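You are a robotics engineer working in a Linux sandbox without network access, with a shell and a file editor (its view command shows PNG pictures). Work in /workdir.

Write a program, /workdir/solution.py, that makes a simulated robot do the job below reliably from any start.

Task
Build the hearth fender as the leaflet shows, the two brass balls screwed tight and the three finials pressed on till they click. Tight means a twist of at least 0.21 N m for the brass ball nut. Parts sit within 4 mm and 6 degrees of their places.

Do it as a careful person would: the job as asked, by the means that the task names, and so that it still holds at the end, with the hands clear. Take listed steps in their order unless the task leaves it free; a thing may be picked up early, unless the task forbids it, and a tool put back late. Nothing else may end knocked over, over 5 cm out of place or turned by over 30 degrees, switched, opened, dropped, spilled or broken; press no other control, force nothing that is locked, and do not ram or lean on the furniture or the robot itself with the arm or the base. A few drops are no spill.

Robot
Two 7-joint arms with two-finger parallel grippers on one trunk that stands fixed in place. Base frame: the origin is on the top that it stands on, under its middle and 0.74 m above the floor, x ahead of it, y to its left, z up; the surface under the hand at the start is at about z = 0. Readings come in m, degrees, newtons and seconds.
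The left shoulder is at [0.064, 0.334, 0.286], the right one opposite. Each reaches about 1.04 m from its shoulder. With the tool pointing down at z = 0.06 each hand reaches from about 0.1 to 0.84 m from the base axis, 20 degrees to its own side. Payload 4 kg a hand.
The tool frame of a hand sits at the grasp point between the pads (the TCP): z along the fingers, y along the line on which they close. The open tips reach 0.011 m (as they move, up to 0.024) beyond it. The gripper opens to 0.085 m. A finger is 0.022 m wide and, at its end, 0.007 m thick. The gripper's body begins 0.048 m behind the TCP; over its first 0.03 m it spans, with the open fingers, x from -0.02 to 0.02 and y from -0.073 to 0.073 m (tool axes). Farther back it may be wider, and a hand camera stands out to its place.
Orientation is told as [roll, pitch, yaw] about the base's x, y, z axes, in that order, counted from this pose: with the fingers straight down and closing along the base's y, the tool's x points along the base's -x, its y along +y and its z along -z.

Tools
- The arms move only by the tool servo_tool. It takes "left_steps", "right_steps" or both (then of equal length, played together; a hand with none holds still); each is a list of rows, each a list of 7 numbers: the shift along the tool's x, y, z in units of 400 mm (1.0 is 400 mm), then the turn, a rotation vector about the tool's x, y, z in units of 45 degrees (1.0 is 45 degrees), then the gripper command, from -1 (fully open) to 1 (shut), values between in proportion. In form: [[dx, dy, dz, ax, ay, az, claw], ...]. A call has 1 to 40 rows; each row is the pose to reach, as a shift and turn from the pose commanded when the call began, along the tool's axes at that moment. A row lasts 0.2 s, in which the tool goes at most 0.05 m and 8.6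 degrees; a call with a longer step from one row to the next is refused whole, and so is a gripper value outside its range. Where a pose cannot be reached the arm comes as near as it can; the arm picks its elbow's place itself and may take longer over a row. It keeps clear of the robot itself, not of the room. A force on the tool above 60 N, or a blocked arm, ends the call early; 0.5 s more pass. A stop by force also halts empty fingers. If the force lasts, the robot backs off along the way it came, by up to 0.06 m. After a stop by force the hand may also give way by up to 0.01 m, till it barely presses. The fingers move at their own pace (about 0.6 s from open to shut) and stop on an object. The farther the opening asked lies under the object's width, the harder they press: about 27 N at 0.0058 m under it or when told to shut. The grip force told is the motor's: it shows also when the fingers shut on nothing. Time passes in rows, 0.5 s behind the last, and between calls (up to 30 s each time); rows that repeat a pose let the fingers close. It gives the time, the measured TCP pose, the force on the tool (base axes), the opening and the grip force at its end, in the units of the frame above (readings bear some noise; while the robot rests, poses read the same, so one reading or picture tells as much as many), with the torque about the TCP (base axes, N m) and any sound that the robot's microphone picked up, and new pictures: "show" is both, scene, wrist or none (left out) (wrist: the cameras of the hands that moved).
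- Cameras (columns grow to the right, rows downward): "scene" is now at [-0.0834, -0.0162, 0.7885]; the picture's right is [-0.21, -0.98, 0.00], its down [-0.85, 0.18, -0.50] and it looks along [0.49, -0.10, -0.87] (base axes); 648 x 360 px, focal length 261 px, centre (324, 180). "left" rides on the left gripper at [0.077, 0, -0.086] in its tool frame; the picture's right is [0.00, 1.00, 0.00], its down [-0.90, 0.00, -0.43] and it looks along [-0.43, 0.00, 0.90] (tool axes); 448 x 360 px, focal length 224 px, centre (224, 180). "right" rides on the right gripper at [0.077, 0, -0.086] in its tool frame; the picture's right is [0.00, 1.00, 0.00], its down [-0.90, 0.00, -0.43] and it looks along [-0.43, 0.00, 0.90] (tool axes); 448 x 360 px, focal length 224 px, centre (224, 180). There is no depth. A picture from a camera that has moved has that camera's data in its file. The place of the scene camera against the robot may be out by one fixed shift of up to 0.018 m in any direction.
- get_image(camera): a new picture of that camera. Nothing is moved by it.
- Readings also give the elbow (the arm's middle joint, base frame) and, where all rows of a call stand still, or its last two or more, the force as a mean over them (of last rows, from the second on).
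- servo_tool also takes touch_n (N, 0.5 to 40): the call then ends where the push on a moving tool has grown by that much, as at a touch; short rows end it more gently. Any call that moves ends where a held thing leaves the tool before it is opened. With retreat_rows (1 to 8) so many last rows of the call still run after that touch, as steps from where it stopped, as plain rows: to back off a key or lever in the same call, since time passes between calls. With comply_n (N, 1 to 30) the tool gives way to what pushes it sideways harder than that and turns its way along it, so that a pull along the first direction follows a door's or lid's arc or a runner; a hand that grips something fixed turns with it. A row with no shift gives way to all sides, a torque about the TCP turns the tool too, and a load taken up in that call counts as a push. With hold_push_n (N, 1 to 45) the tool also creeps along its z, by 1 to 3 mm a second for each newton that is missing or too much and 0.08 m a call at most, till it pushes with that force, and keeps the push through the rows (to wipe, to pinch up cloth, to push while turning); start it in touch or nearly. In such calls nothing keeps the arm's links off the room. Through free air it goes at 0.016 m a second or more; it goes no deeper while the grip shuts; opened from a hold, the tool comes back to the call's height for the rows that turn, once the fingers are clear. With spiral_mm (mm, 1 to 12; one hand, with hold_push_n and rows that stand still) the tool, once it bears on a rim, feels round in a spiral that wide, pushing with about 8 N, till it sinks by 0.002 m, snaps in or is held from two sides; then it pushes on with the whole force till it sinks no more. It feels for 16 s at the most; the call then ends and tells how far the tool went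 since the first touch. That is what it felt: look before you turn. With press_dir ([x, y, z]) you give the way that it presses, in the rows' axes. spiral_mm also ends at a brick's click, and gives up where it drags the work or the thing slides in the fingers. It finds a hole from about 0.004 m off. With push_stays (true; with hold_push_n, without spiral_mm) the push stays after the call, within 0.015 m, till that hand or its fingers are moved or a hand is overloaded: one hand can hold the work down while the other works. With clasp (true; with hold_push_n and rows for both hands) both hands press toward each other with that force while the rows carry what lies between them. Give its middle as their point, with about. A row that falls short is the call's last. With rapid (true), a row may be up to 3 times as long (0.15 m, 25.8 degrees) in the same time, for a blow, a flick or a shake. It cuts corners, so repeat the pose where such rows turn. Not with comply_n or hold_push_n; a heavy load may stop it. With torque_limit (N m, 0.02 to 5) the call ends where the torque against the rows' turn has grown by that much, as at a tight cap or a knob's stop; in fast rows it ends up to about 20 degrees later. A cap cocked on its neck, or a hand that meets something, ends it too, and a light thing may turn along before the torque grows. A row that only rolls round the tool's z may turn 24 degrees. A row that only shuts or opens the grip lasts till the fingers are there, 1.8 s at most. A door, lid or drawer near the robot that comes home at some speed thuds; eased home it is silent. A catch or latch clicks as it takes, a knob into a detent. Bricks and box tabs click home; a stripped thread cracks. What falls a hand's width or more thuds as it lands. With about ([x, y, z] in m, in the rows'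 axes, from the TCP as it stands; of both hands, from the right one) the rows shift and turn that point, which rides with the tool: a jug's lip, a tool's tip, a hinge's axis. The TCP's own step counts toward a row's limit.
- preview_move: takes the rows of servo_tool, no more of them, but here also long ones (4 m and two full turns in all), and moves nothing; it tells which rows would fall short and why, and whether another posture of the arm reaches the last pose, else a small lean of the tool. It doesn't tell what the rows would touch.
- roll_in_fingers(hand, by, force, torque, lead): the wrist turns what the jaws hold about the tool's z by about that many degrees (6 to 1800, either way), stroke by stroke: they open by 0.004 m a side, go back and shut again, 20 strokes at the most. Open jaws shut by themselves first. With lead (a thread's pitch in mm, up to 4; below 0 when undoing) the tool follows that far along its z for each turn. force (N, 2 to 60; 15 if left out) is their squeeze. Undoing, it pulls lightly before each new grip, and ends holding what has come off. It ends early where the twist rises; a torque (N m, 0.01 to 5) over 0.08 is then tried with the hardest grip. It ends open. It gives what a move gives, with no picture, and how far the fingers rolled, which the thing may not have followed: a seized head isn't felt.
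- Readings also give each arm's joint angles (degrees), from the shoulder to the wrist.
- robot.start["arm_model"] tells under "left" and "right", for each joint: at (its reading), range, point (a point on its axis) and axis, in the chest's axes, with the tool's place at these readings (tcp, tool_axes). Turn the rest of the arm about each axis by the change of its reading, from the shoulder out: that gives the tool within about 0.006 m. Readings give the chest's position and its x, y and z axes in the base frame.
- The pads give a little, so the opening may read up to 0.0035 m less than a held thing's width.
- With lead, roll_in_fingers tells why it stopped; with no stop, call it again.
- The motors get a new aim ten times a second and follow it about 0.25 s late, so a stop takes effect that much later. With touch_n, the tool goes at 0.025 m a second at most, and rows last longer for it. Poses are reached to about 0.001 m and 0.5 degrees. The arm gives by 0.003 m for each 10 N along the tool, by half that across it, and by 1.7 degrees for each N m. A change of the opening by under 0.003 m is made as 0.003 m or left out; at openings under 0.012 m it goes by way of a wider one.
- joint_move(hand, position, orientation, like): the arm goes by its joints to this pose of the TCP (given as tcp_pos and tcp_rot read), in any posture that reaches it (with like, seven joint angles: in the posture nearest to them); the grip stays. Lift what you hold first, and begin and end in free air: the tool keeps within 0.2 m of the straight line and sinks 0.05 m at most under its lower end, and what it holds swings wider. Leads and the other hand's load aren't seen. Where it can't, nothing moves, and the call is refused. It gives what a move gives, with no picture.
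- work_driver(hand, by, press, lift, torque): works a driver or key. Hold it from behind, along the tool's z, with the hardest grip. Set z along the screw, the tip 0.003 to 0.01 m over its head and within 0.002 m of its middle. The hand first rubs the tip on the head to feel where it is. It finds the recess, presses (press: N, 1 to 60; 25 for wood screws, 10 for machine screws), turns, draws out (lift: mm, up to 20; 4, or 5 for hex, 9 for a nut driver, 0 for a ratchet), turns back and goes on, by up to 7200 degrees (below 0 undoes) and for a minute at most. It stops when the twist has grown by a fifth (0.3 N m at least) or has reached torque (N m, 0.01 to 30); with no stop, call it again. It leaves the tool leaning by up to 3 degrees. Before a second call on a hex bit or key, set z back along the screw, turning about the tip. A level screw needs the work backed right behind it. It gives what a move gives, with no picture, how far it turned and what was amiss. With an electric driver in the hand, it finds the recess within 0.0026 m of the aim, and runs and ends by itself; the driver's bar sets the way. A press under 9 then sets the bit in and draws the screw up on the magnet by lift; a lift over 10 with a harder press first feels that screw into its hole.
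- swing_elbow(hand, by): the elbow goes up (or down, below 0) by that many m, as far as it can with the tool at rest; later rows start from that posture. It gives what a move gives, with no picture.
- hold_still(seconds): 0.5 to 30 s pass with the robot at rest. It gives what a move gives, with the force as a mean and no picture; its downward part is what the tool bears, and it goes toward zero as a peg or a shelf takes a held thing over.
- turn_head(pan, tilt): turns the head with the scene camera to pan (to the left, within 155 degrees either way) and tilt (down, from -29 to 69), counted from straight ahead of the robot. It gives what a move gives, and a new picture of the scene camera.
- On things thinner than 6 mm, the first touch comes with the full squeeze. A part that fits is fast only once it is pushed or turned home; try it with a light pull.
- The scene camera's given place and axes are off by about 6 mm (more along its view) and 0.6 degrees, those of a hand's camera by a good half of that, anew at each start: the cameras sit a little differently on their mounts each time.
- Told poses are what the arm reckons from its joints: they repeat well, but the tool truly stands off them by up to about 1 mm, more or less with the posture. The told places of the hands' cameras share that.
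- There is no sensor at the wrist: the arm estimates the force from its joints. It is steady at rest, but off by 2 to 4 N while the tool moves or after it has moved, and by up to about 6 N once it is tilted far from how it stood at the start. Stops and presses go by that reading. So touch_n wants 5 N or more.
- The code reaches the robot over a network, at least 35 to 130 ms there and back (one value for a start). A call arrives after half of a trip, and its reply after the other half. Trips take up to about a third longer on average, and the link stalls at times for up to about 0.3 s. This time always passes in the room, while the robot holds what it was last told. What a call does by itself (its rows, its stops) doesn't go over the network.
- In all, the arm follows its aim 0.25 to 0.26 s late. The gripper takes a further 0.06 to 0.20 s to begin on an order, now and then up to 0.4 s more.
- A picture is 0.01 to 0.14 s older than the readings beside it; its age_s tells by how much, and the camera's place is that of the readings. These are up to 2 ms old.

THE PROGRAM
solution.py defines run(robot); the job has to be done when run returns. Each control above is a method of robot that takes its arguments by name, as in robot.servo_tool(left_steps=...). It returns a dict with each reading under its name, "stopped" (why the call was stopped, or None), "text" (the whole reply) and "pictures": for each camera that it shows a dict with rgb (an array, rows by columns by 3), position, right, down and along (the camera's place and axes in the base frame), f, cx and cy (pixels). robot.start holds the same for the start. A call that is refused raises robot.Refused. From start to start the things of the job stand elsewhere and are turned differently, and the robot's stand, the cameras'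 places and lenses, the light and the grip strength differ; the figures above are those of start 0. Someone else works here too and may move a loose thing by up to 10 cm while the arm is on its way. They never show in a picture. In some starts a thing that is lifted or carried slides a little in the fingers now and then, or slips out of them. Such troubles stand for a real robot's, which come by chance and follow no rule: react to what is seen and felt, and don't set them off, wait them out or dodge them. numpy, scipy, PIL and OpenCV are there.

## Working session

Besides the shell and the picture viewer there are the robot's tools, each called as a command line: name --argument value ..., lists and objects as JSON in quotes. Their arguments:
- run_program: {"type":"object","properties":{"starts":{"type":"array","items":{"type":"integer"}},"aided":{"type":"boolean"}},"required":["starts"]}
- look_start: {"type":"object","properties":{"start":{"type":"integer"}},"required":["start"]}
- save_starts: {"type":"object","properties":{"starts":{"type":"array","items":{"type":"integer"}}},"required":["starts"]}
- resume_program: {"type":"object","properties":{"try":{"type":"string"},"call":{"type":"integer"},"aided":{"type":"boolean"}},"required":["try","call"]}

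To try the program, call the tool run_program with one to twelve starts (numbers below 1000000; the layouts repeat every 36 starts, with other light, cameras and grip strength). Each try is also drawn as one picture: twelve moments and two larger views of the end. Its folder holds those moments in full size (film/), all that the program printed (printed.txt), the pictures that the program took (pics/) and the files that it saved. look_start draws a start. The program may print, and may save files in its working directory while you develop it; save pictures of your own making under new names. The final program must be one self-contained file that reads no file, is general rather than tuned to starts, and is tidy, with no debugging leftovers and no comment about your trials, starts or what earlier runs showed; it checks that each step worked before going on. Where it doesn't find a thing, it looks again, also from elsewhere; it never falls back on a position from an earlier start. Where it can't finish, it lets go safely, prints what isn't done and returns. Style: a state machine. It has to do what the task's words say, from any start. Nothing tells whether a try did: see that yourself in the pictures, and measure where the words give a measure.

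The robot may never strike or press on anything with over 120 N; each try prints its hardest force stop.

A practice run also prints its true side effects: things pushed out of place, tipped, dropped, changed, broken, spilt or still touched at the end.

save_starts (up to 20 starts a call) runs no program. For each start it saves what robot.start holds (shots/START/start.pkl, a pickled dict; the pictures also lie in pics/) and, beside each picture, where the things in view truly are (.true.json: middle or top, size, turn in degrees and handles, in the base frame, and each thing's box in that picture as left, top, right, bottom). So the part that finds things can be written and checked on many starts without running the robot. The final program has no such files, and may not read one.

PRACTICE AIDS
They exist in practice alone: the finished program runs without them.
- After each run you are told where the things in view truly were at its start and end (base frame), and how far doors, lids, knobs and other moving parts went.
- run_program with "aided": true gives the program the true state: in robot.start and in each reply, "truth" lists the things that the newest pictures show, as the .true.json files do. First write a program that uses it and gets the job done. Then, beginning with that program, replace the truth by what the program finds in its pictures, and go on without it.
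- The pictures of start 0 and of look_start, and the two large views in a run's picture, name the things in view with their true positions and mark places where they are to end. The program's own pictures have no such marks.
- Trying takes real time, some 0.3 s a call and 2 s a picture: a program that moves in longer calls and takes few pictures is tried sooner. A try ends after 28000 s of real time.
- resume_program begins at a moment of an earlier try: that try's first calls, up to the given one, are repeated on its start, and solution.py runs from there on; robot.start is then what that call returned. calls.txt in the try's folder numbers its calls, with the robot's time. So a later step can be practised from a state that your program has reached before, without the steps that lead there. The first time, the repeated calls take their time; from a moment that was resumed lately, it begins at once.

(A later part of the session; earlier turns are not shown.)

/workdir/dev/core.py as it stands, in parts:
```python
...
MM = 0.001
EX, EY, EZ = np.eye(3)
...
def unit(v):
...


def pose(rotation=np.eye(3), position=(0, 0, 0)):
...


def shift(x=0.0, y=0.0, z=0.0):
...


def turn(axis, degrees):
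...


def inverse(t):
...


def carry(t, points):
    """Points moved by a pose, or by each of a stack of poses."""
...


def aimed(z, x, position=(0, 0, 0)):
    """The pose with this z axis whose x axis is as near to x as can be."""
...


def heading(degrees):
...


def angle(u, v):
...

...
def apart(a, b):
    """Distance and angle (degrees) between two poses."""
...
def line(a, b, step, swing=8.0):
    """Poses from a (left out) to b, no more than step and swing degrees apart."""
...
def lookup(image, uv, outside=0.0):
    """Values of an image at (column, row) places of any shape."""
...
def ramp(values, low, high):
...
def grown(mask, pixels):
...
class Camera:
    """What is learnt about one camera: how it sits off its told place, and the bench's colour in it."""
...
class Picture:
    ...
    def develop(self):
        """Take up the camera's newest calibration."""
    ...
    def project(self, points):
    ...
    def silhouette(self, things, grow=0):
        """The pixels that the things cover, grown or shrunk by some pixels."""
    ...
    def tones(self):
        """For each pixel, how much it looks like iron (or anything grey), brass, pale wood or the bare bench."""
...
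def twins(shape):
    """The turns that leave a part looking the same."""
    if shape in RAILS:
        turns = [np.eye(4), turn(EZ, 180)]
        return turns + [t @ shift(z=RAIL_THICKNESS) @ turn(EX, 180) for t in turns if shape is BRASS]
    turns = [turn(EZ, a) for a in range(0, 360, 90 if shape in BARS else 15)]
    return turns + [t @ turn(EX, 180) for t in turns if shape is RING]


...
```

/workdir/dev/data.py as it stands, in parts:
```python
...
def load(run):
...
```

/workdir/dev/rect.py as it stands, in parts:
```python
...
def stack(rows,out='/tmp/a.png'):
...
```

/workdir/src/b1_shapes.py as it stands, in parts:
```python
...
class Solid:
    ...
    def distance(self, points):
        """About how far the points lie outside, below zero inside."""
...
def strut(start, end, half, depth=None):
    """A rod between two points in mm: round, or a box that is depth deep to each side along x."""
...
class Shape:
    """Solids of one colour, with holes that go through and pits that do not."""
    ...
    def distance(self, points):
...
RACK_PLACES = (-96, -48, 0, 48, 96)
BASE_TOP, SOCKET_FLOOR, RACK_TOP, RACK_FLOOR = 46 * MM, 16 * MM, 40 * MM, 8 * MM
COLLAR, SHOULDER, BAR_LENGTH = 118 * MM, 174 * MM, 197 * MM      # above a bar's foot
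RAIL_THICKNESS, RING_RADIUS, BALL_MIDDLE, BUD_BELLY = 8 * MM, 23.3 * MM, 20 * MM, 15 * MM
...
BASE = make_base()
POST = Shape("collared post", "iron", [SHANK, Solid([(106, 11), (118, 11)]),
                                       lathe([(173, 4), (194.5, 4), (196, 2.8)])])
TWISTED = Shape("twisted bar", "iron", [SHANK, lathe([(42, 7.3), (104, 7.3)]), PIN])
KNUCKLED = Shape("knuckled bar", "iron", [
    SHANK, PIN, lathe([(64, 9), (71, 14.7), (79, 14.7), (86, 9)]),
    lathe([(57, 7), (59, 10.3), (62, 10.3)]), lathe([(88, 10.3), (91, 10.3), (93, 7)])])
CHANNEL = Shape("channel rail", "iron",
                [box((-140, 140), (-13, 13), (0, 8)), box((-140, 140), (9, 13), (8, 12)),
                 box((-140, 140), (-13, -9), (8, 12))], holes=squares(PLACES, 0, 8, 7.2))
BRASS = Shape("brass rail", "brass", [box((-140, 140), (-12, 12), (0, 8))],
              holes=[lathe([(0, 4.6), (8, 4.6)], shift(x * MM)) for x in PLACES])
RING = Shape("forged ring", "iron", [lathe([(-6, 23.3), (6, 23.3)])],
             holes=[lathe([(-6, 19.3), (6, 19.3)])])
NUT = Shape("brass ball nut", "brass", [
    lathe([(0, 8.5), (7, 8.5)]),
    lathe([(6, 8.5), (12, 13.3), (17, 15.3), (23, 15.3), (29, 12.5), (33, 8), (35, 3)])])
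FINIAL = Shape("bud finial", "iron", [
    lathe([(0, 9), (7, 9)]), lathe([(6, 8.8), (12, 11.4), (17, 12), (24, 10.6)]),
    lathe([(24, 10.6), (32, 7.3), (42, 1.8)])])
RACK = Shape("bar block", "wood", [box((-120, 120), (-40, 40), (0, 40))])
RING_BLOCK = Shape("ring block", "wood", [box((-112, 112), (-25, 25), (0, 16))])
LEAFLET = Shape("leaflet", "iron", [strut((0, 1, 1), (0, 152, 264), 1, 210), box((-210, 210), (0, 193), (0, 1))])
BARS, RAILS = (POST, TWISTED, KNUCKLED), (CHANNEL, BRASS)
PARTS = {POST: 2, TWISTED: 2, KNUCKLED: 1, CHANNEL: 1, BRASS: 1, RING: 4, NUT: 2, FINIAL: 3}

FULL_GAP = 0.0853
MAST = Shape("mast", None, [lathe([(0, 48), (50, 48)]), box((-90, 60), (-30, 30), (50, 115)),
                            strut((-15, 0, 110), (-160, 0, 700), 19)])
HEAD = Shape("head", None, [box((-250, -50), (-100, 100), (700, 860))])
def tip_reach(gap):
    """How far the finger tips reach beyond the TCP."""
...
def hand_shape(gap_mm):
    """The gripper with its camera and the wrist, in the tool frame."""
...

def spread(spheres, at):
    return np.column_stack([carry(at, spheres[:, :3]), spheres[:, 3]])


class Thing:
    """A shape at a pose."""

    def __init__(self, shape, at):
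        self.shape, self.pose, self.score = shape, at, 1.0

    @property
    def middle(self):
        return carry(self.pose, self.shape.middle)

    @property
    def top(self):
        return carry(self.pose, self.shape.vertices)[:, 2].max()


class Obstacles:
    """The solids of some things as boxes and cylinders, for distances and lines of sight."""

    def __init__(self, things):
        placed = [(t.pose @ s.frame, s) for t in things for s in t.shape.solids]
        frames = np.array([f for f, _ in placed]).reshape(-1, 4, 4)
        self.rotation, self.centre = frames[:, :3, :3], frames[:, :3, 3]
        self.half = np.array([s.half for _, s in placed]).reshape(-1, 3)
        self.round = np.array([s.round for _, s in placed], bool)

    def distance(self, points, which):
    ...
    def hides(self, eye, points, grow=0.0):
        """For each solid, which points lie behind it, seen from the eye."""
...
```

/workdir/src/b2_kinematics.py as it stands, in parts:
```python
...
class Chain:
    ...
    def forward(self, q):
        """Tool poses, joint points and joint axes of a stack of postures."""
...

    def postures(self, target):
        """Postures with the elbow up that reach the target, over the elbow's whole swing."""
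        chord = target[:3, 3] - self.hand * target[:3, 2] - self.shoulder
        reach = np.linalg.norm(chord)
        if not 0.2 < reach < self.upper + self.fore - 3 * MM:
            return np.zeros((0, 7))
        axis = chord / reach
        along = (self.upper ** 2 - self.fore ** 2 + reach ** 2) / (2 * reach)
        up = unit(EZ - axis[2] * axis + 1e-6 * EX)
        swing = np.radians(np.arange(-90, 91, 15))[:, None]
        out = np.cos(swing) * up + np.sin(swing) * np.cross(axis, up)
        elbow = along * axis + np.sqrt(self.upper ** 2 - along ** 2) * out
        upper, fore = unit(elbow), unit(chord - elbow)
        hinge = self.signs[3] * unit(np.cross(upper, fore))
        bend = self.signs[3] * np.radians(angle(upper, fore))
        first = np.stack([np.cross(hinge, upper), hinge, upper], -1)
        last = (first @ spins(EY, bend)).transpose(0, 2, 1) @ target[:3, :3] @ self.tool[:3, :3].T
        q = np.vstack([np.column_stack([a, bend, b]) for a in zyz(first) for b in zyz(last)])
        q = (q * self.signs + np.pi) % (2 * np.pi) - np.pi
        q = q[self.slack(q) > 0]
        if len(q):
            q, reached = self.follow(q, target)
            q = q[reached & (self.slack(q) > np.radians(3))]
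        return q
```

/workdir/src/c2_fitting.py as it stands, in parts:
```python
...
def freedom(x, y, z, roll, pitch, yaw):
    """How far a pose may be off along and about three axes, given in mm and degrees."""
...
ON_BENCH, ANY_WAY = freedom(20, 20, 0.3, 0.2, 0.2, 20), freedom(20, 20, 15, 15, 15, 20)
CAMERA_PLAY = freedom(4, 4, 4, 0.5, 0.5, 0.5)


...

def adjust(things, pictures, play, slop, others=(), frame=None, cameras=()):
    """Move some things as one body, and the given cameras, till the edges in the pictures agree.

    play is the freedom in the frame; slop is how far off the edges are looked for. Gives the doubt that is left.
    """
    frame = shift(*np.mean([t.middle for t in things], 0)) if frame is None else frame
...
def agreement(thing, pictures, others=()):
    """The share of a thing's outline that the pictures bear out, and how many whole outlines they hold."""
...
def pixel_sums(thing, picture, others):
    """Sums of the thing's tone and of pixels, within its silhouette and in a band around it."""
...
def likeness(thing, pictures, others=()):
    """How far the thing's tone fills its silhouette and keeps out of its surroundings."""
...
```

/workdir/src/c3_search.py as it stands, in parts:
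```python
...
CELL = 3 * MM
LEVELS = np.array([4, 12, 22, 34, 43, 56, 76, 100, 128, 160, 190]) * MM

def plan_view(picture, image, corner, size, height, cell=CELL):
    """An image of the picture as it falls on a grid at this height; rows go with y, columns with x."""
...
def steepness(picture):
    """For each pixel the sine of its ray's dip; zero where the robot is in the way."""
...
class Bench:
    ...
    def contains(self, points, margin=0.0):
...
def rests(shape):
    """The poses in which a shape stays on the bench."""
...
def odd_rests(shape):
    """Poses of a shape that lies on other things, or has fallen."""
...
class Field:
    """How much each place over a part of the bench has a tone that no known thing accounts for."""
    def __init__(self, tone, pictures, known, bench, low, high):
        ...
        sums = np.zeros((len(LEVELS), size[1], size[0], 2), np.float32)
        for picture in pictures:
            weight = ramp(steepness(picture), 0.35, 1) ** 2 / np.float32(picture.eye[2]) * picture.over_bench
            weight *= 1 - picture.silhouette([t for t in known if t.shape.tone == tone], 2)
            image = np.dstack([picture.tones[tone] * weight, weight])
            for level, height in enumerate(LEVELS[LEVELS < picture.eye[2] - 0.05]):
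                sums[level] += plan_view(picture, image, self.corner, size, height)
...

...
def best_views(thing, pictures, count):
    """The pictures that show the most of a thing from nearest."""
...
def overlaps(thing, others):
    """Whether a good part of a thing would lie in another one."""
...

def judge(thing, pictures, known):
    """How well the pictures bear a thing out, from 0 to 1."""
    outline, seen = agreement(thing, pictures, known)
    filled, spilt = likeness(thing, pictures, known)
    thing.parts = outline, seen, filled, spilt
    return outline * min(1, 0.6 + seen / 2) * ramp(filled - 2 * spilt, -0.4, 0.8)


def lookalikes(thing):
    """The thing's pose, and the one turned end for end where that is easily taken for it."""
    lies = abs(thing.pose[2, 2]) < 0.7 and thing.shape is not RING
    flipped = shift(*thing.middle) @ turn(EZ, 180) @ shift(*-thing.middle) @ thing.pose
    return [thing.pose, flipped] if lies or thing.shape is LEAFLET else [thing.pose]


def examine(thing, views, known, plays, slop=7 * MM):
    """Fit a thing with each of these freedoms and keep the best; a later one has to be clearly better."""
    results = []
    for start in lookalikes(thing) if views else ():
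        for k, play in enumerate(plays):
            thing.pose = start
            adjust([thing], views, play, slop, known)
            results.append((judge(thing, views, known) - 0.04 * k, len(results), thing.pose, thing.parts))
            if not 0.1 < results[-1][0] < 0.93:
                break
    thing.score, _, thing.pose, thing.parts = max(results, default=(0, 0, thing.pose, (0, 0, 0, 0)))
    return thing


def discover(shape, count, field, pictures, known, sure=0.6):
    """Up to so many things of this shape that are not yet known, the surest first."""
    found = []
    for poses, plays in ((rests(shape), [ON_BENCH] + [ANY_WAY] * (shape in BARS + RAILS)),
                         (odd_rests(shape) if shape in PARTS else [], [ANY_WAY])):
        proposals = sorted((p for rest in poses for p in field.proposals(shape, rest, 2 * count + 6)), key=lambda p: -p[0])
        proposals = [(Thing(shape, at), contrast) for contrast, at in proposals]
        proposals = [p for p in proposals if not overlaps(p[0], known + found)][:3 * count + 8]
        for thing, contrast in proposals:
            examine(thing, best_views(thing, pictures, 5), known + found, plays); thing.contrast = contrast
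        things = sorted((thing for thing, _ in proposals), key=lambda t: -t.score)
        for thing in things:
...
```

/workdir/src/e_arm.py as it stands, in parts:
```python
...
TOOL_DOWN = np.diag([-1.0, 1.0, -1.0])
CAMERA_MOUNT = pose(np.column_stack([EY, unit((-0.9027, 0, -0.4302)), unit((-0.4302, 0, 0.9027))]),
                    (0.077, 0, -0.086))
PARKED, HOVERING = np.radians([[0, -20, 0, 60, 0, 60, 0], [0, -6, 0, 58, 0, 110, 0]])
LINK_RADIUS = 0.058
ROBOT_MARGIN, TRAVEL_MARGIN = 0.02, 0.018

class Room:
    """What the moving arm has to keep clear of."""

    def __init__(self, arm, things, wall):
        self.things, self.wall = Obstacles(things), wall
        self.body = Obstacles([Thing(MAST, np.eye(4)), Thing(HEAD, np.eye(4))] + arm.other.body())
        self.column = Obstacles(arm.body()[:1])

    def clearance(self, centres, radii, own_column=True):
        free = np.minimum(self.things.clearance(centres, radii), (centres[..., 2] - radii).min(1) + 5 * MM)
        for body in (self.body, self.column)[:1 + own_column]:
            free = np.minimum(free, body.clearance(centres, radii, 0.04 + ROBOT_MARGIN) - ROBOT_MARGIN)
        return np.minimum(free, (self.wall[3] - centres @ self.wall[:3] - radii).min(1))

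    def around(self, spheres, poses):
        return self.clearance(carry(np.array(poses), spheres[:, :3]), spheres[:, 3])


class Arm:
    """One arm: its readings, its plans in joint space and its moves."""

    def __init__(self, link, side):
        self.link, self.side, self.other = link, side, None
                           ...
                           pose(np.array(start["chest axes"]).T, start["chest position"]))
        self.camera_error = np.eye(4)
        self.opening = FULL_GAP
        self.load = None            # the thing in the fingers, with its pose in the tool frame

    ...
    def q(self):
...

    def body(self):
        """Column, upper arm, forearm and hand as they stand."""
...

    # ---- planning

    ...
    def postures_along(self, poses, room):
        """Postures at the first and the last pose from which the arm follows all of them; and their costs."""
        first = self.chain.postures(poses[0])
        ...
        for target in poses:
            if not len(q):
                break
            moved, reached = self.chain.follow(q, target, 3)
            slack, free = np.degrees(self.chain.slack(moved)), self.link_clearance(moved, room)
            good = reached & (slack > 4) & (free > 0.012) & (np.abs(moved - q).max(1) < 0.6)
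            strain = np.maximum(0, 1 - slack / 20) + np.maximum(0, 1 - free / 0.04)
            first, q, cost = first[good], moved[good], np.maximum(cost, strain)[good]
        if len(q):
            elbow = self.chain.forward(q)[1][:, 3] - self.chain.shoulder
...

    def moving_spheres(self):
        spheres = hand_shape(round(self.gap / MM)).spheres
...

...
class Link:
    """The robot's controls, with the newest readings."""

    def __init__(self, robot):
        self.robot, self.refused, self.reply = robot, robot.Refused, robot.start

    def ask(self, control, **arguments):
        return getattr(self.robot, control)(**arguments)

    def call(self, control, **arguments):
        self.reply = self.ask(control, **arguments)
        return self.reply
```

```bash
cd /workdir; python3 - <<'E'
p='src/c3_search.py'; s=open(p).read()
a=s.index('def judge(')
s=s[:a]+'''def judge(thing, pictures, known):
    """How well the pictures bear a thing out, from 0 to 1."""
    outline, seen = agreement(thing, pictures, known)
    filled, spilt = likeness(thing, pictures, known)
    return outline * min(1, 0.6 + seen / 2) * ramp(filled - 2 * spilt, -0.4, 0.8)


def lookalikes(thing):
    """The thing's pose, and the one turned end for end where that is easily taken for it."""
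    lies = abs(thing.pose[2, 2]) < 0.7 and thing.shape is not RING
    flipped = shift(*thing.middle) @ turn(EZ, 180) @ shift(*-thing.middle) @ thing.pose
    return [thing.pose, flipped] if lies or thing.shape is LEAFLET else [thing.pose]


def examine(thing, views, known, plays, slop=7 * MM):
    """Fit a thing with each of these freedoms and keep the best; a later one has to be clearly better."""
    results, others = [], [t for t in known if t is not thing]
    for start in lookalikes(thing) if views else ():
        for k, play in enumerate(plays):
            thing.pose = start
            adjust([thing], views, play, slop, others)
            results.append((judge(thing, views, others) - 0.04 * k, -len(results), thing.pose))
            if not 0.1 < results[-1][0] < 0.93:
                break
    thing.score, _, thing.pose = max(results, default=(0, 0, thing.pose))
    return thing.score


def discover(shape, count, field, pictures, known, doubt):
    """Up to so many things of this shape that are not yet known, the surest first."""
    found, sure = [], SURE if shape in PARTS else SURE / 2
    for poses, plays in ((rests(shape), [ON_BENCH, ANY_WAY][:1 + (shape in PARTS)]),
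                         (odd_rests(shape) if shape in PARTS else [], [ANY_WAY])):
        proposals = [(contrast - doubt(Thing(shape, at)), Thing(shape, at))
                     for rest in poses for contrast, at in field.proposals(shape, rest, 2 * count + 6)]
        things = [thing for _, thing in sorted(proposals, key=lambda p: -p[0])]
        things = [thing for thing in things if not overlaps(thing, known + found)][:3 * count + 8]
        for thing in things:
            thing.score = 0
            if len(found) < count and not overlaps(thing, found):
                examine(thing, best_views(thing, pictures, 5), known + found, plays)
                thing.score -= doubt(thing)
                if thing.score > 0.9 and not overlaps(thing, known + found):
                    found.append(thing)
        for thing in sorted(things, key=lambda t: -t.score):
            if thing.score > sure and len(found) < count and not overlaps(thing, known + found):
                found.append(thing)
        if len(found) == count:
            break
    return found


def kind_evidence(bar, pictures, others):
    """For each kind of bar, how much better than a twisted one it explains the pictures of this bar."""
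    sums = {shape: sum(pixel_sums(Thing(shape, bar.pose), p, others) for p in pictures) for shape in BARS}
    filled, inner, spilt, band = sums[TWISTED] + (0, 10, 0, 10)
    limit = 0.55 * filled / inner + 0.45 * spilt / band
    return {shape: (s[0] - filled - limit * (s[1] - inner)) / inner for shape, s in sums.items()}


def bars_in_rack(rack, missing, pictures, known):
    """The missing bars that stand in the holes of the block."""
    bars = [Thing(TWISTED, rack.pose @ shift(x * MM, 0, RACK_FLOOR)) for x in RACK_PLACES]
    views, evidence = best_views(bars[2], pictures, 7), {}
    bars = [bar for bar in bars if views and not overlaps(bar, [t for t in known if t is not rack])]
    for bar in bars:
        others = [t for t in known + bars if t not in (rack, bar)]
        adjust([bar], views, IN_HOLE, 4 * MM, others + [rack], bar.pose)
        bar.score = np.subtract(*likeness(bar, views, others))
        evidence[bar] = kind_evidence(bar, views, others)
    bars = sorted((bar for bar in bars if bar.score > 0.2), key=lambda bar: -bar.score)
    found = []
    for shape in (POST, TWISTED, KNUCKLED):
        likely = [bar for bar in bars if bar not in found and (shape is TWISTED or evidence[bar][shape] > 0)]
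        if shape is not TWISTED:
            likely.sort(key=lambda bar: -evidence[bar][shape])
        for bar in likely[:missing[shape]]:
            bar.shape = shape
            found.append(bar)
    return [bar for bar in found if bar.shape is not KNUCKLED or bar.score > 0.4]


class Clutter:
    """Points of whatever stands on the bench that no known thing accounts for."""
    HEIGHTS = np.append(np.arange(5, 60, 6), np.arange(68, 170, 14)) * MM

    def __init__(self, pictures=(), known=()):
        corner, size = np.array([-0.2, -1.0]), (470, 640)
        sums = np.zeros((len(self.HEIGHTS), size[1], size[0], 2), np.float32)
        for picture in pictures:
            weight = ramp(steepness(picture), 0.45, 0.6) * picture.over_bench * (1 - picture.silhouette(known, 2))
            bare = np.float32(picture.tones["bench"] > 0.5)
            image = np.dstack([(1 - bare) * weight, grown(bare, -1) * weight])
            for level, height in enumerate(self.HEIGHTS[self.HEIGHTS < picture.eye[2] - 0.04]):
                sums[level] += plan_view(picture, image, corner, size, height)
        taken = (sums[..., 0] > 1.4) & (sums[..., 1] < 0.4 + 0.12 * sums[..., 0])
        labels, count = ndimage.label(taken)
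        standing = np.isin(np.arange(count + 1), labels[0]) & (np.bincount(labels.ravel()) > 12)
        level, row, column = np.nonzero(taken & standing[labels])
        self.keep(np.column_stack([corner + CELL * np.column_stack([column, row]), self.HEIGHTS[level]]))
        self.leave_out(known)

    def keep(self, points):
        self.points, self.tree = points, cKDTree(points)

    def leave_out(self, things):
        stays = np.ones(len(self.points), bool)
        for thing in things:
            near = np.flatnonzero(np.linalg.norm(self.points - thing.middle, axis=1) < 0.3)
            stays[near] &= thing.shape.distance(carry(inverse(thing.pose), self.points[near])) > 4 * MM
        self.keep(self.points[stays])

    def carve(self, pictures):
        """Drop the points through which two of the pictures show the bench."""
        bare = sum(lookup(grown(np.float32(p.tones["bench"] > 0.5) * p.over_bench * p.clear, -1), p.project(self.points))
                   for p in pictures)
        self.keep(self.points[bare < 1.5])

    def clearance(self, centres, radii, most=0.04):
        """For each stack of spheres the free room around it, up to most."""
        radii = np.broadcast_to(radii, centres.shape[:2])
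        low, gaps = centres[..., 2] - radii < self.HEIGHTS[-1] + most, np.full(radii.shape, most)
        gaps[low] = self.tree.query(centres[low], distance_upper_bound=most + radii.max())[0] - radii[low]
        return gaps.min(1).clip(None, most)
'''
s=s.replace('''LEVELS = np.array(''','''SURE = 0.55         # the score from which a part counts as found
LEVELS = np.array(''')
open(p,'w').write(s)

p='src/c2_fitting.py'; s=open(p).read()
s=s.replace('''CAMERA_PLAY = freedom(4, 4, 4, 0.5, 0.5, 0.5)
''','''IN_HOLE, CAMERA_PLAY = freedom(2, 2, 0.3, 1, 1, 1), freedom(4, 4, 4, 0.5, 0.5, 0.5)
''')
s=s.replace('''            for picture in pictures:
                picture.develop()
    return np.sqrt(np.diag(np.linalg.inv(normal)))[:6]
''','''            for picture in pictures:
                picture.develop()
    if len(things) == 1 and things[0].shape in ROUND:
        things[0].pose = unspun(things[0].pose, starts[0])
''').replace(" Gives the doubt that is left.","")
s=s.replace('''def adjust(''','''def unspun(at, like):
    """The pose of a round part, turned about its own axis to be as near as can be to another pose."""
    return aimed(at[:3, 2], like[:3, 0] + np.cross(np.cross(like[:3, 2], at[:3, 2]), like[:3, 0]), at[:3, 3])


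def adjust(''')
open(p,'w').write(s)
p='src/b1_shapes.py'; s=open(p).read()
s=s.replace("BARS, RAILS = (POST, TWISTED, KNUCKLED), (CHANNEL, BRASS)\nPARTS = {POST: 2, TWISTED: 2, KNUCKLED: 1, CHANNEL: 1, BRASS: 1, RING: 4, NUT: 2, FINIAL: 3}",
"BARS, RAILS, ROUND = (POST, TWISTED, KNUCKLED), (CHANNEL, BRASS), (RING, NUT, FINIAL)\nFIXTURES = {BASE: 1, LEAFLET: 2, RACK: 1, RING_BLOCK: 1}\nPARTS = {CHANNEL: 1, BRASS: 1, POST: 2, TWISTED: 2, KNUCKLED: 1, NUT: 2, RING: 4, FINIAL: 3}")
s=s.replace('''def spread(spheres, at):
    return np.column_stack([carry(at, spheres[:, :3]), spheres[:, 3]])


''','')
open(p,'w').write(s)
E
cat > src/d_scene.py <<'E'
# ----------------------------------------------------------------------------- the fender and the scene

PIN_TOP = SOCKET_FLOOR + BAR_LENGTH
CHANNEL_SEAT, BRASS_SEAT = SOCKET_FLOOR + COLLAR, SOCKET_FLOOR + SHOULDER


class Slot:
    """The place of one part in the fender."""

    def __init__(self, step, shape, x, z, lowest=0.0):
        self.step, self.shape, self.part = step, shape, None
        self.at = shift(x * MM, 0, z) @ turn(EX, 90 * (shape is RING))
        self.entry = (BASE_TOP if shape in BARS else PIN_TOP) - z + lowest     # over its seat, it meets the fender here
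        self.rise = PIN_TOP - z + lowest + 0.03                                # and is well clear of all of it here


def fender_slots():
    """The steps of the leaflet."""
    top = BRASS_SEAT + RAIL_THICKNESS
    return ([Slot(2, POST, x, SOCKET_FLOOR) for x in (-120, 120)]
            + [Slot(3, KNUCKLED if x == 0 else TWISTED, x, SOCKET_FLOOR) for x in (0, -60, 60)]
            + [Slot(4, CHANNEL, 0, CHANNEL_SEAT)]
            + [Slot(5, RING, x, CHANNEL_SEAT + RAIL_THICKNESS + RING_RADIUS, RING_RADIUS) for x in (-30, 30, -90, 90)]
            + [Slot(6, BRASS, 0, BRASS_SEAT)]
            + [Slot(7, NUT, x, top) for x in (-120, 120)]
            + [Slot(8, FINIAL, x, top) for x in (0, -60, 60)])


class Scene:
    """What is known to be where. A part in the fingers is not among its things."""

    def __init__(self, bench):
        self.bench, self.things, self.clutter = bench, [], Clutter()
        self.slots, self.phantoms = fender_slots(), []

    def of(self, *shapes):
        return [thing for thing in self.things if thing.shape in shapes]

    def without(self, *things):
        return [thing for thing in self.things if thing not in things]

    @property
    def base(self):
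        return self.of(BASE)[0]

    @property
    def mounted(self):
        return [slot.part for slot in self.slots if slot.part]

    def loose(self, *shapes):
        return [thing for thing in self.of(*(shapes or PARTS)) if thing not in self.mounted]

    def missing(self, shape):
        return {**FIXTURES, **PARTS}[shape] - len(self.of(shape))

    def seat(self, slot):
        return self.base.pose @ slot.at

    def put_fender(self, at):
        """Set the base flat on the bench at this pose, with all that is built on it."""
        self.base.pose = aimed(EZ, at[:3, 0], at[:3, 3] * (1, 1, 0))
        for slot in self.slots:
            if slot.part:
                slot.part.pose = self.seat(slot)

    def mount(self, slot, part):
        slot.part, part.pose = part, self.seat(slot)
        self.things.append(part)

    def doubt(self, thing):
        """Another job's hardware lies beyond the bar block; and a close look may have refuted a thing."""
        doubt = 0.4 * sum(p.shape is thing.shape and np.linalg.norm(p.middle - thing.middle) < 0.012
                          for p in self.phantoms)
        if thing.shape in ROUND and self.of(RACK):
            way = (self.of(RACK)[0].middle - self.base.middle) * (1, 1, 0)
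            doubt += 0.25 * ((thing.middle - self.base.middle) @ way > way @ way)
        return doubt

    def search(self, shapes, pictures, low=(-0.15, -0.95), high=(1.15, 0.9)):
        """Add what the pictures show of the missing things of these shapes."""
        for shape in shapes:
            if shape in BARS and self.missing(shape) and self.of(RACK):
                wanted = {kind: self.missing(kind) for kind in BARS}
                self.things += bars_in_rack(self.of(RACK)[0], wanted, pictures, self.things)
            if self.missing(shape):
                field = Field(shape.tone, pictures, self.things, self.bench, low, high)
                self.things += discover(shape, self.missing(shape), field, pictures, self.things, self.doubt)

    def stands_in_rack(self, thing):
        return thing.shape in BARS and thing.pose[2, 2] > 0.95 and any(
            rack.shape.distance(carry(inverse(rack.pose), thing.pose[None, :3, 3]))[0] < 0 for rack in self.of(RACK))

    def review(self, pictures):
        """Fit the known things anew where the pictures show them well, and forget those that are gone."""
        for thing in self.without(self.base, *self.mounted):
            views = best_views(thing, pictures, 4)
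            if agreement(thing, views, self.things)[1] < 1.2:
                continue
            if self.stands_in_rack(thing):
                self.things.remove(thing)
            elif thing.shape in FIXTURES:
                if examine(thing, views, self.things, [ON_BENCH]) < SURE / 2:
                    self.things.remove(thing)
            elif examine(thing, views, self.things, [ANY_WAY]) < SURE:
                self.things.remove(thing)
                self.phantoms.append(thing)
            else:
                settle(thing)


def settle(part):
    """Put a part exactly on the bench where it lies nearly so."""
    for rest in rests(part.shape):
        own = rest if part.pose[2, 2] * rest[2, 2] >= 0 or part.shape not in (RING, BRASS) else rest @ turn(EX, 180)
        tilts = angle(part.pose[:3, 2], EZ), angle(own[:3, 2], EZ)
        height = carry(own, part.shape.middle)[2]
        if abs(tilts[0] - tilts[1]) < (2 if part.shape in BARS + RAILS else 7) and abs(part.middle[2] - height) < 3 * MM:
            axis = np.cross(EZ, part.pose[:3, 2]) + 1e-9 * EX
            part.pose = (shift(*part.middle[:2], height) @ turn(axis, tilts[1] - tilts[0])
                         @ shift(*-part.middle) @ part.pose)
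            return
E
cat > src/f_plans.py <<'E'
# ----------------------------------------------------------------------------- plans

APPROACH, TIP_ROOM = 0.07, 1.5 * MM
FROM_ABOVE = pose(TOOL_DOWN)
BALANCE = 92 * MM       # a bar's centre of mass, over its foot


@functools.cache
def twins(shape):
    """The turns that leave a part looking the same."""
    if shape in RAILS:
        turns = [np.eye(4), turn(EZ, 180)]
        return np.array(turns + [t @ shift(z=RAIL_THICKNESS) @ turn(EX, 180) for t in turns if shape is BRASS])
    turns = [turn(EZ, a) for a in range(0, 360, 90 if shape in BARS else 15)]
    return np.array(turns + [t @ turn(EX, 180) for t in turns if shape is RING])


def levelled(shape, at):
    """The pose of a lying part, rolled about its axis till its y axis is level."""
    if shape in RAILS or abs(at[2, 2]) > 0.97:
        return at
    return aimed(at[:3, 2], -EZ, at[:3, 3])


class Hold:
    """A way to hold a part: the point between the pads with the tool's axes, and how deep it lies in the fingers."""

    def __init__(self, frame, width, depth, cost, lever=0.0):
        self.frame, self.width, self.depth, self.cost, self.lever = frame, width * MM, depth * MM, cost, lever
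        self.tool = frame @ shift(z=self.depth - tip_reach(self.width))

    def clears(self, shape):
        """Whether only the pads touch the part."""
        hand = Obstacles([Thing(hand_shape(round(self.width / MM) + 3), self.tool)])
        return hand.clearance(shape.spheres[None, :, :3], shape.spheres[:, 3])[0] > 0


@functools.cache
def holds(shape):
    def leaning(x, z, *leans):
        return [(shift(x * MM, 0, z * MM) @ turn(EY, lean) @ FROM_ABOVE, abs(lean))
                for lean in sorted({*leans, *(-np.array(leans))})]

    some = 0, 15, 25, 35, 45, 55, 65
    if shape in BARS:
        spots = [(160, 19, 0), (166, 12, 0.2), (140, 14, 0.3), (90 if shape is POST else 115, 11, 0.5), (42, 11, 2)]
        ways = [Hold(frame, 12, depth, cost, abs(z * MM - BALANCE))
                for z, depth, cost in spots for frame, _ in leaning(0, z, *some, 75, 90, 110)]
    elif shape in RAILS:
        ways = [Hold(frame, 26 if shape is CHANNEL else 24, 6, abs(x) / 30 + lean / 20)
                for x in (0, 15, -15, 30, -30) for frame, lean in leaning(x, 7, *some[:4])]
    elif shape is RING:
        ways = [Hold(turn(EX, 90) @ shift(z=RING_RADIUS) @ FROM_ABOVE, 12, depth, cost)
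                for depth, cost in ((24, 0), (14, 0.4))]
        ways += [Hold(frame, 47, 8, 1) for frame, _ in leaning(0, 0, *some, 75, 90)]
    else:
        height, width = (BALL_MIDDLE, 31) if shape is NUT else (BUD_BELLY, 24)
        ways = [Hold(frame, width, 10, 0) for frame, _ in leaning(0, height / MM, *some, 75, 90, 115, 135)]
    return [hold for hold in ways if hold.clears(shape)]


def awkwardness(tools):
    """The cost of leaning a tool, and of tilting the line on which its fingers close."""
    lean, tilt = angle(tools[..., :3, 2], -EZ), np.abs(tools[..., 2, 1])
    return np.where((lean < 93) & (tilt < 0.75), (lean / 48) ** 2 + 5 * tilt, np.inf)


def off_the_bench(tool, width):
    """The tool, raised where its finger tips would meet the bench."""
    side = width / 2 + 14 * MM
    corners = list(itertools.product((-11 * MM, 11 * MM), (-side, side), [tip_reach(width)]))
    return shift(z=max(0.0, TIP_ROOM - carry(tool, corners)[:, 2].min())) @ tool


class Reach:
    """The straight stretches of an arm from free air to a part and back, with the fingers' opening."""

    def __init__(self, arm, poses, postures, opening, cost):
        self.arm, self.poses, self.postures, self.opening, self.cost = arm, poses, postures, opening, cost


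class Station:
    """A pose of a part, from which it is lifted by rise or to which it is lowered."""

    def __init__(self, planner, shape, at, rise, taking):
        self.planner, self.shape, self.pose, self.rise, self.taking = planner, shape, at, rise, taking
        self.reaches = {}

    @functools.cached_property
    def grips(self):
        """The ways to take the part here, the easiest first: (cost, hold, tool in the part's frame)."""
        found, lying = [], np.hypot(*self.pose[:2, 2])
        for hold in (h for h in holds(self.shape) if h.lever * lying < 0.052):
            tools = self.pose @ twins(self.shape) @ hold.tool
            for tool, cost in zip(tools, awkwardness(tools)):
                if cost < 4:
                    raised = off_the_bench(tool, hold.width)
                    bite = hold.depth + (raised[2, 3] - tool[2, 3]) * tool[2, 2]
                    if bite > 2.5 * MM and raised[2, 3] - tool[2, 3] < 8 * MM:
                        cost += hold.cost + 40 * hold.lever * lying + max(0, 1 - bite / (5 * MM))
                        found.append((cost, hold, inverse(self.pose) @ raised))
        return sorted(found, key=lambda grip: grip[0])

    def reach(self, arm, tool, width):
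        key = arm.side, np.round(tool[:3] * 2000).astype(int).tobytes()
        if key not in self.reaches:
            self.reaches[key] = self.solve(arm, tool, width)
        return self.reaches[key]

    def solve(self, arm, tool, width):
        poses = [tool @ shift(z=-APPROACH), tool, shift(z=self.rise) @ tool][::1 if self.taking else -1]
        if not all(arm.chain.spans(p) for p in poses) or self.planner.shuns(arm, tool):
            return None
        room, need = self.planner.rooms[arm], self.planner.margin
        upward = [shift(z=z) @ tool for z in (0, 0.012, 0.028, *np.arange(0.05, self.rise, 0.03))]
        backward = [tool @ shift(z=-back) for back in (0, 0.012, 0.028, 0.048, APPROACH)]
        shut = room.around(hand_shape(round(width / MM)).spheres, upward).min()
        openings = []
        for k, play in enumerate(((24, 14, 8) if self.taking else (16, 8)) if shut > need else ()):
            free = min(shut, room.around(hand_shape(round(width / MM) + play).spheres, backward).min())
            if free > need:
                openings.append((0.3 * k + max(0, 1 - free / (8 * MM)), width + play * MM))
        if not openings:
            return None
        way = poses[:1] + [p for a, b in zip(poses, poses[1:]) for p in line(a, b, 0.08)]
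        postures, strain = arm.postures_along(way, room)
        if not len(postures):
            return None
        cost, opening = min(openings)
        return Reach(arm, poses, postures, opening, cost + strain)

    def leaving(self, arm, grip, width, limit=np.inf):
        """The best reach that leaves the part here, held with this tool pose in its frame: (cost, reach, twin)."""
        tools, best = self.pose @ twins(self.shape) @ grip, None
        costs = awkwardness(tools)
        for k in np.argsort(costs):
            if not costs[k] < limit:
                break
            reach = self.reach(arm, tools[k], width)
            if reach and costs[k] + reach.cost < limit:
                best = costs[k] + reach.cost, reach, twins(self.shape)[k]
                limit = best[0] - 0.1
        return best


class Move:
    """A part's way from where it lies to a goal, which is a slot of the fender or a place to regrip it."""

    def __init__(self, part, hold, grip, pick, goal, cost):
        self.part, self.hold, self.grip, self.pick, self.goal, self.cost = part, hold, grip, pick, goal, cost
        self.arm, self.slot = pick.arm, None


class Planner:
    """Plans the moves of one part, with a margin around the hand. It avoids the reaches that have failed."""

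    def __init__(self, scene, arms, part, failed, margin=3 * MM):
        self.scene, self.arms, self.part, self.failed, self.margin = scene, arms, part, failed, margin
        self.others = scene.without(part)
        self.rooms = {arm: Room(arm, self.others, scene) for arm in arms}

    def shuns(self, arm, tool):
        return any(other is arm and np.less(apart(tool, at), (0.01, 8)).all() for other, at in self.failed)

    def station(self, at, taking):
        """A pose on the bench or in the bar block."""
        upright = self.part.shape in BARS and at[2, 2] > 0.9
        return Station(self, self.part.shape, levelled(self.part.shape, at), 0.07 if upright else 0.055, taking)

    @functools.cached_property
    def start(self):
        return self.station(self.part.pose, True)

    def seat(self, slot):
        return Station(self, slot.shape, self.scene.seat(slot), slot.rise, False)

    @staticmethod
    def suits(slot, hold):
        """Nuts are turned about the tool's axis; rings go between the bars only when held by their faces."""
        if slot.shape is NUT:
            return hold.frame[2, 2] < -0.999
        return slot.shape is not RING or hold.width < 0.02

    def transfer(self, start, end, slot=None, limit=9.0):
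        """The best move between two stations."""
        grips = [(cost + awkwardness(end.pose @ twins(end.shape) @ grip).min(), cost, hold, grip)
                 for cost, hold, grip in start.grips if slot is None or self.suits(slot, hold)]
        best = None
        for least, cost, hold, grip in sorted(grips, key=lambda g: g[0]):
            if least + 0.8 > limit:
                break
            for arm in self.arms:
                pick = start.reach(arm, start.pose @ grip, hold.width)
                put = pick and end.leaving(arm, grip, hold.width, limit - cost - pick.cost)
                if put:
                    limit = cost + pick.cost + put[0]
                    best = Move(self.part, hold, grip, pick, end.pose, limit)
                    best.slot = slot
        return best

    def can_take(self):
        return any(self.start.reach(arm, self.start.pose @ grip, hold.width)
                   for _, hold, grip in self.start.grips for arm in self.arms)

    def free_spots(self):
        """Roomy places on the bench that lie well for both arms, or for one of them."""
        grid = np.stack(np.meshgrid(np.arange(0.1, 0.8, 0.025), np.arange(-0.7, 0.7, 0.025), 0.0), -1).reshape(-1, 3)
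        grid = grid[self.scene.bench.contains(grid, 0.08)]
        stalks = grid[:, None] + np.outer((0.015, 0.06, 0.12), EZ)
        free = np.minimum(Obstacles(self.others + [Thing(MAST, np.eye(4))]).clearance(stalks, np.zeros(3), 0.1),
                          self.scene.clutter.clearance(stalks, np.zeros(3), 0.1))
        stretch = [np.abs(np.linalg.norm((grid - arm.chain.shoulder)[:, :2], axis=1) - 0.47) for arm in self.arms]
        costs, spots = [np.where(free > 0.04, s - 2 * free, np.inf) for s in (np.max(stretch, 0), *stretch)], []
        for cost in costs * 4:
            if np.isfinite(cost.min()):
                spots.append(grid[cost.argmin()])
                for other in costs:
                    other[np.linalg.norm(grid - spots[-1], axis=1) < 0.07] = np.inf
        return spots

    def resting_places(self):
        """Groups of poses in which the part can be set down."""
        shape = self.part.shape
        if shape in BARS:
            holes = [Thing(shape, rack.pose @ shift(x * MM, 0, RACK_FLOOR))
                     for rack in self.scene.of(RACK) for x in RACK_PLACES]
            yield [hole.pose for hole in holes if not blockers(hole, 0.07, self.scene.loose(), self.part)]
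        steady = [rest for rest in rests(shape) if (shape not in BARS or rest[2, 2] < 0.5)]
        room = self.rooms[self.arms[0]]
        for spot in self.free_spots():
            poses = [shift(*spot) @ turn(EZ, yaw) @ rest for rest in steady[:2 if shape is FINIAL else 1]
                     for yaw in range(0, 360, 30 if abs(rest[2, 2]) < 0.9 or shape in RAILS else 360)]
            lifted = [shift(z=0.02) @ at for at in poses]
            yield [at for at, free in zip(poses, room.around(shape.spheres, lifted))
                   if free > 0.015 and self.scene.bench.contains(carry(at, shape.vertices), 0.04).all()]

    def direct(self, slot):
        return self.transfer(self.start, self.seat(slot), slot)

    def by_regrip(self, slot):
        """The first of two moves, between which the part is set down. Without a slot, a move out of the way."""
        seat, best, limit = slot and self.seat(slot), None, 16.0
        for places in self.resting_places() if self.can_take() else ():
            for at in (p for p in places if not np.less(apart(p, self.part.pose), (0.03, 20)).all()):
                second = seat and self.transfer(self.station(at, True), seat, slot, min(7.0, limit - 2))
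                rest = second.cost if second else 0
                first = (second or not slot) and self.transfer(self.start, self.station(at, False), None, limit - rest)
                if first:
                    best, limit = first, first.cost + rest
            if best:
                break
        return best


def blockers(thing, rise, loose, itself):
    """The loose parts that a thing would meet on its way straight up."""
    way = np.array([shift(z=z) @ thing.pose for z in np.arange(0.01, rise, 0.008)])
    spheres = thing.shape.spheres
    return [other for other in loose if other is not itself
            and Obstacles([other]).clearance(carry(way, spheres[:, :3]), spheres[:, 3]).min() < -3 * MM]


def viewpoints(arm, room, target, distance, taken, steep):
    """Postures from which the hand's camera sees a point, the best first.

    With steep, views from straight above are best; else those that differ from the camera poses taken.
    """
    options = []
    for azimuth, dip in itertools.product(range(0, 360, 30), (90, 72, 55, 108, 125) if steep else (80, 60, 45, 110)):
        cos, sin = np.cos(np.radians(dip)), np.sin(np.radians(dip))
        view, down = cos * heading(azimuth) - sin * EZ, sin * heading(azimuth) + cos * EZ
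        camera = aimed(view, np.cross(down, view), target - view * distance / (sin if steep else 1)) @ turn(EX, -14)
        tool = camera @ inverse(CAMERA_MOUNT)
        if not arm.chain.spans(tool) or room.around(arm.moving_spheres(), [tool])[0] < 0.025:
            continue
        postures, cost = arm.postures_along([tool], room)
        if len(postures):
            cost += 0.4 * np.abs(postures[0] - arm.q).max() + (abs(90 - dip) / 15 if steep else abs(dip - 65) / 40)
            cost += 0 if steep else 4 * room.screens(camera[:3, 3], target - 0.03 * view)
            for other in taken:
                cost += 3 * max(0, 1 - angle(view, target - other[:3, 3]) / 45)
                cost += 2 * max(0, 1 - apart(camera, other)[1] / 100)
            options.append((cost, len(options), postures[0]))
    return [(cost, q) for cost, _, q in sorted(options)]
E
python3 - <<'E'
p='/workdir/src/b2_kinematics.py'; s=open(p).read()
s=s.replace('''    def postures(self, target):
        """Postures with the elbow up that reach the target, over the elbow's whole swing."""
        chord = target[:3, 3] - self.hand * target[:3, 2] - self.shoulder
        reach = np.linalg.norm(chord)
        if not 0.2 < reach < self.upper + self.fore - 3 * MM:
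            return np.zeros((0, 7))
''','''    def chord(self, target):
        return target[:3, 3] - self.hand * target[:3, 2] - self.shoulder

    def spans(self, target):
        """Whether the arm is long enough, and not too long, for the target."""
        return 0.2 < np.linalg.norm(self.chord(target)) < self.upper + self.fore - 3 * MM

    def postures(self, target):
        """Postures with the elbow up that reach the target, over the elbow's whole swing."""
        if not self.spans(target):
            return np.zeros((0, 7))
        chord = self.chord(target)
        reach = np.linalg.norm(chord)
''')
open(p,'w').write(s)
p='/workdir/src/e_arm.py'; s=open(p).read()
a=s.index('class Room:'); b=s.index('    def around(')
s=s[:a]+'''class Room:
    """What a moving arm has to keep clear of; the other arm counts as parked unless its posture is given."""

    def __init__(self, arm, things, scene=None, other_posture=PARKED):
        self.things, self.scene = Obstacles(things), scene
        self.body = Obstacles([Thing(MAST, np.eye(4)), Thing(HEAD, np.eye(4))] + arm.other.body(other_posture))
        self.column = Obstacles(arm.body(arm.q)[:1])

    def clearance(self, centres, radii, own_column=True):
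        free = np.minimum(self.things.clearance(centres, radii), (centres[..., 2] - radii).min(1) + 3 * MM)
        for body in (self.body, self.column)[:1 + own_column]:
            free = np.minimum(free, body.clearance(centres, radii, 0.04 + ROBOT_MARGIN) - ROBOT_MARGIN)
        if self.scene is None:
            return free
        wall = self.scene.bench.wall
        return np.minimum.reduce([free, (wall[3] - centres @ wall[:3] - radii).min(1),
                                  self.scene.clutter.clearance(centres, radii)])

    def screens(self, eye, point):
        return any(solids.hides(eye, point[None]).any() for solids in (self.things, self.body, self.column))

'''+s[b:]
s=s.replace("        self.camera_error = np.eye(4)\n","        self.camera = Camera()\n")
a=s.index('    def body(self):'); b=s.index('    # ---- planning')
s=s[:a]+'''    @property
    def held(self):
        return Thing(self.load.shape, self.tool @ self.load.pose)

    def body(self, q):
        """Column, upper arm, forearm and hand in a posture."""
        tools, points, _ = self.chain.forward(q[None])
        shoulder, elbow, wrist = points[0, [1, 3, 5]] / MM
        links = [strut(self.chain.shoulder / MM * (1, 1, 0), self.chain.shoulder / MM + 50 * EZ, 50)]
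        links += [strut(a - 45 * unit(b - a), b + 45 * unit(b - a), LINK_RADIUS / MM)
                  for a, b in ((shoulder, elbow), (elbow, wrist))]
        return ([Thing(Shape("link", None, [link]), np.eye(4)) for link in links]
                + [Thing(hand_shape(round(FULL_GAP / MM)), tools[0])])

    def in_own_picture(self):
        solids = hand_shape(round(self.gap / MM)).solids
        return self.body(self.q)[:3] + [Thing(Shape("fingers", None, solids[:2] + solids[6:]), self.tool)]

'''+s[b:]
s=s.replace('"""Postures at the first and the last pose from which the arm follows all of them; and their costs."""','"""Postures at the first pose from which the arm follows all of them, the best first; and its cost."""')
a=s.index("        if len(q):\n            elbow = self"); b=s.index('    def moving_spheres')
s=s[:a]+'''        if not len(q):
            return q, np.inf
        elbow = self.chain.forward(q)[1][:, 3] - self.chain.shoulder
        cost = cost + 2.5 * (0.42 - elbow[:, 2]) + 0.25 * np.abs(first[:, [2, 4]]).sum(1)
        cost = cost + 0.1 * np.abs(first - self.q).max(1)
        return first[np.argsort(cost)], cost.min()

'''+s[b:]
s=s.replace('''        self.robot, self.refused, self.reply = robot, robot.Refused, robot.start
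''','''        self.robot, self.refused, self.reply = robot, robot.Refused, robot.start
        self.sounds = ""
''').replace('''        self.reply = self.ask(control, **arguments)
''','''        self.reply = self.ask(control, **arguments)
        self.sounds += " ".join(row for row in self.reply["text"].splitlines() if row.startswith("heard"))
''').replace('"""The robot\'s controls, with the newest readings."""','"""The robot\'s controls, with the newest readings and what was heard."""')
open(p,'w').write(s)
E
```

```text
(no output)
```

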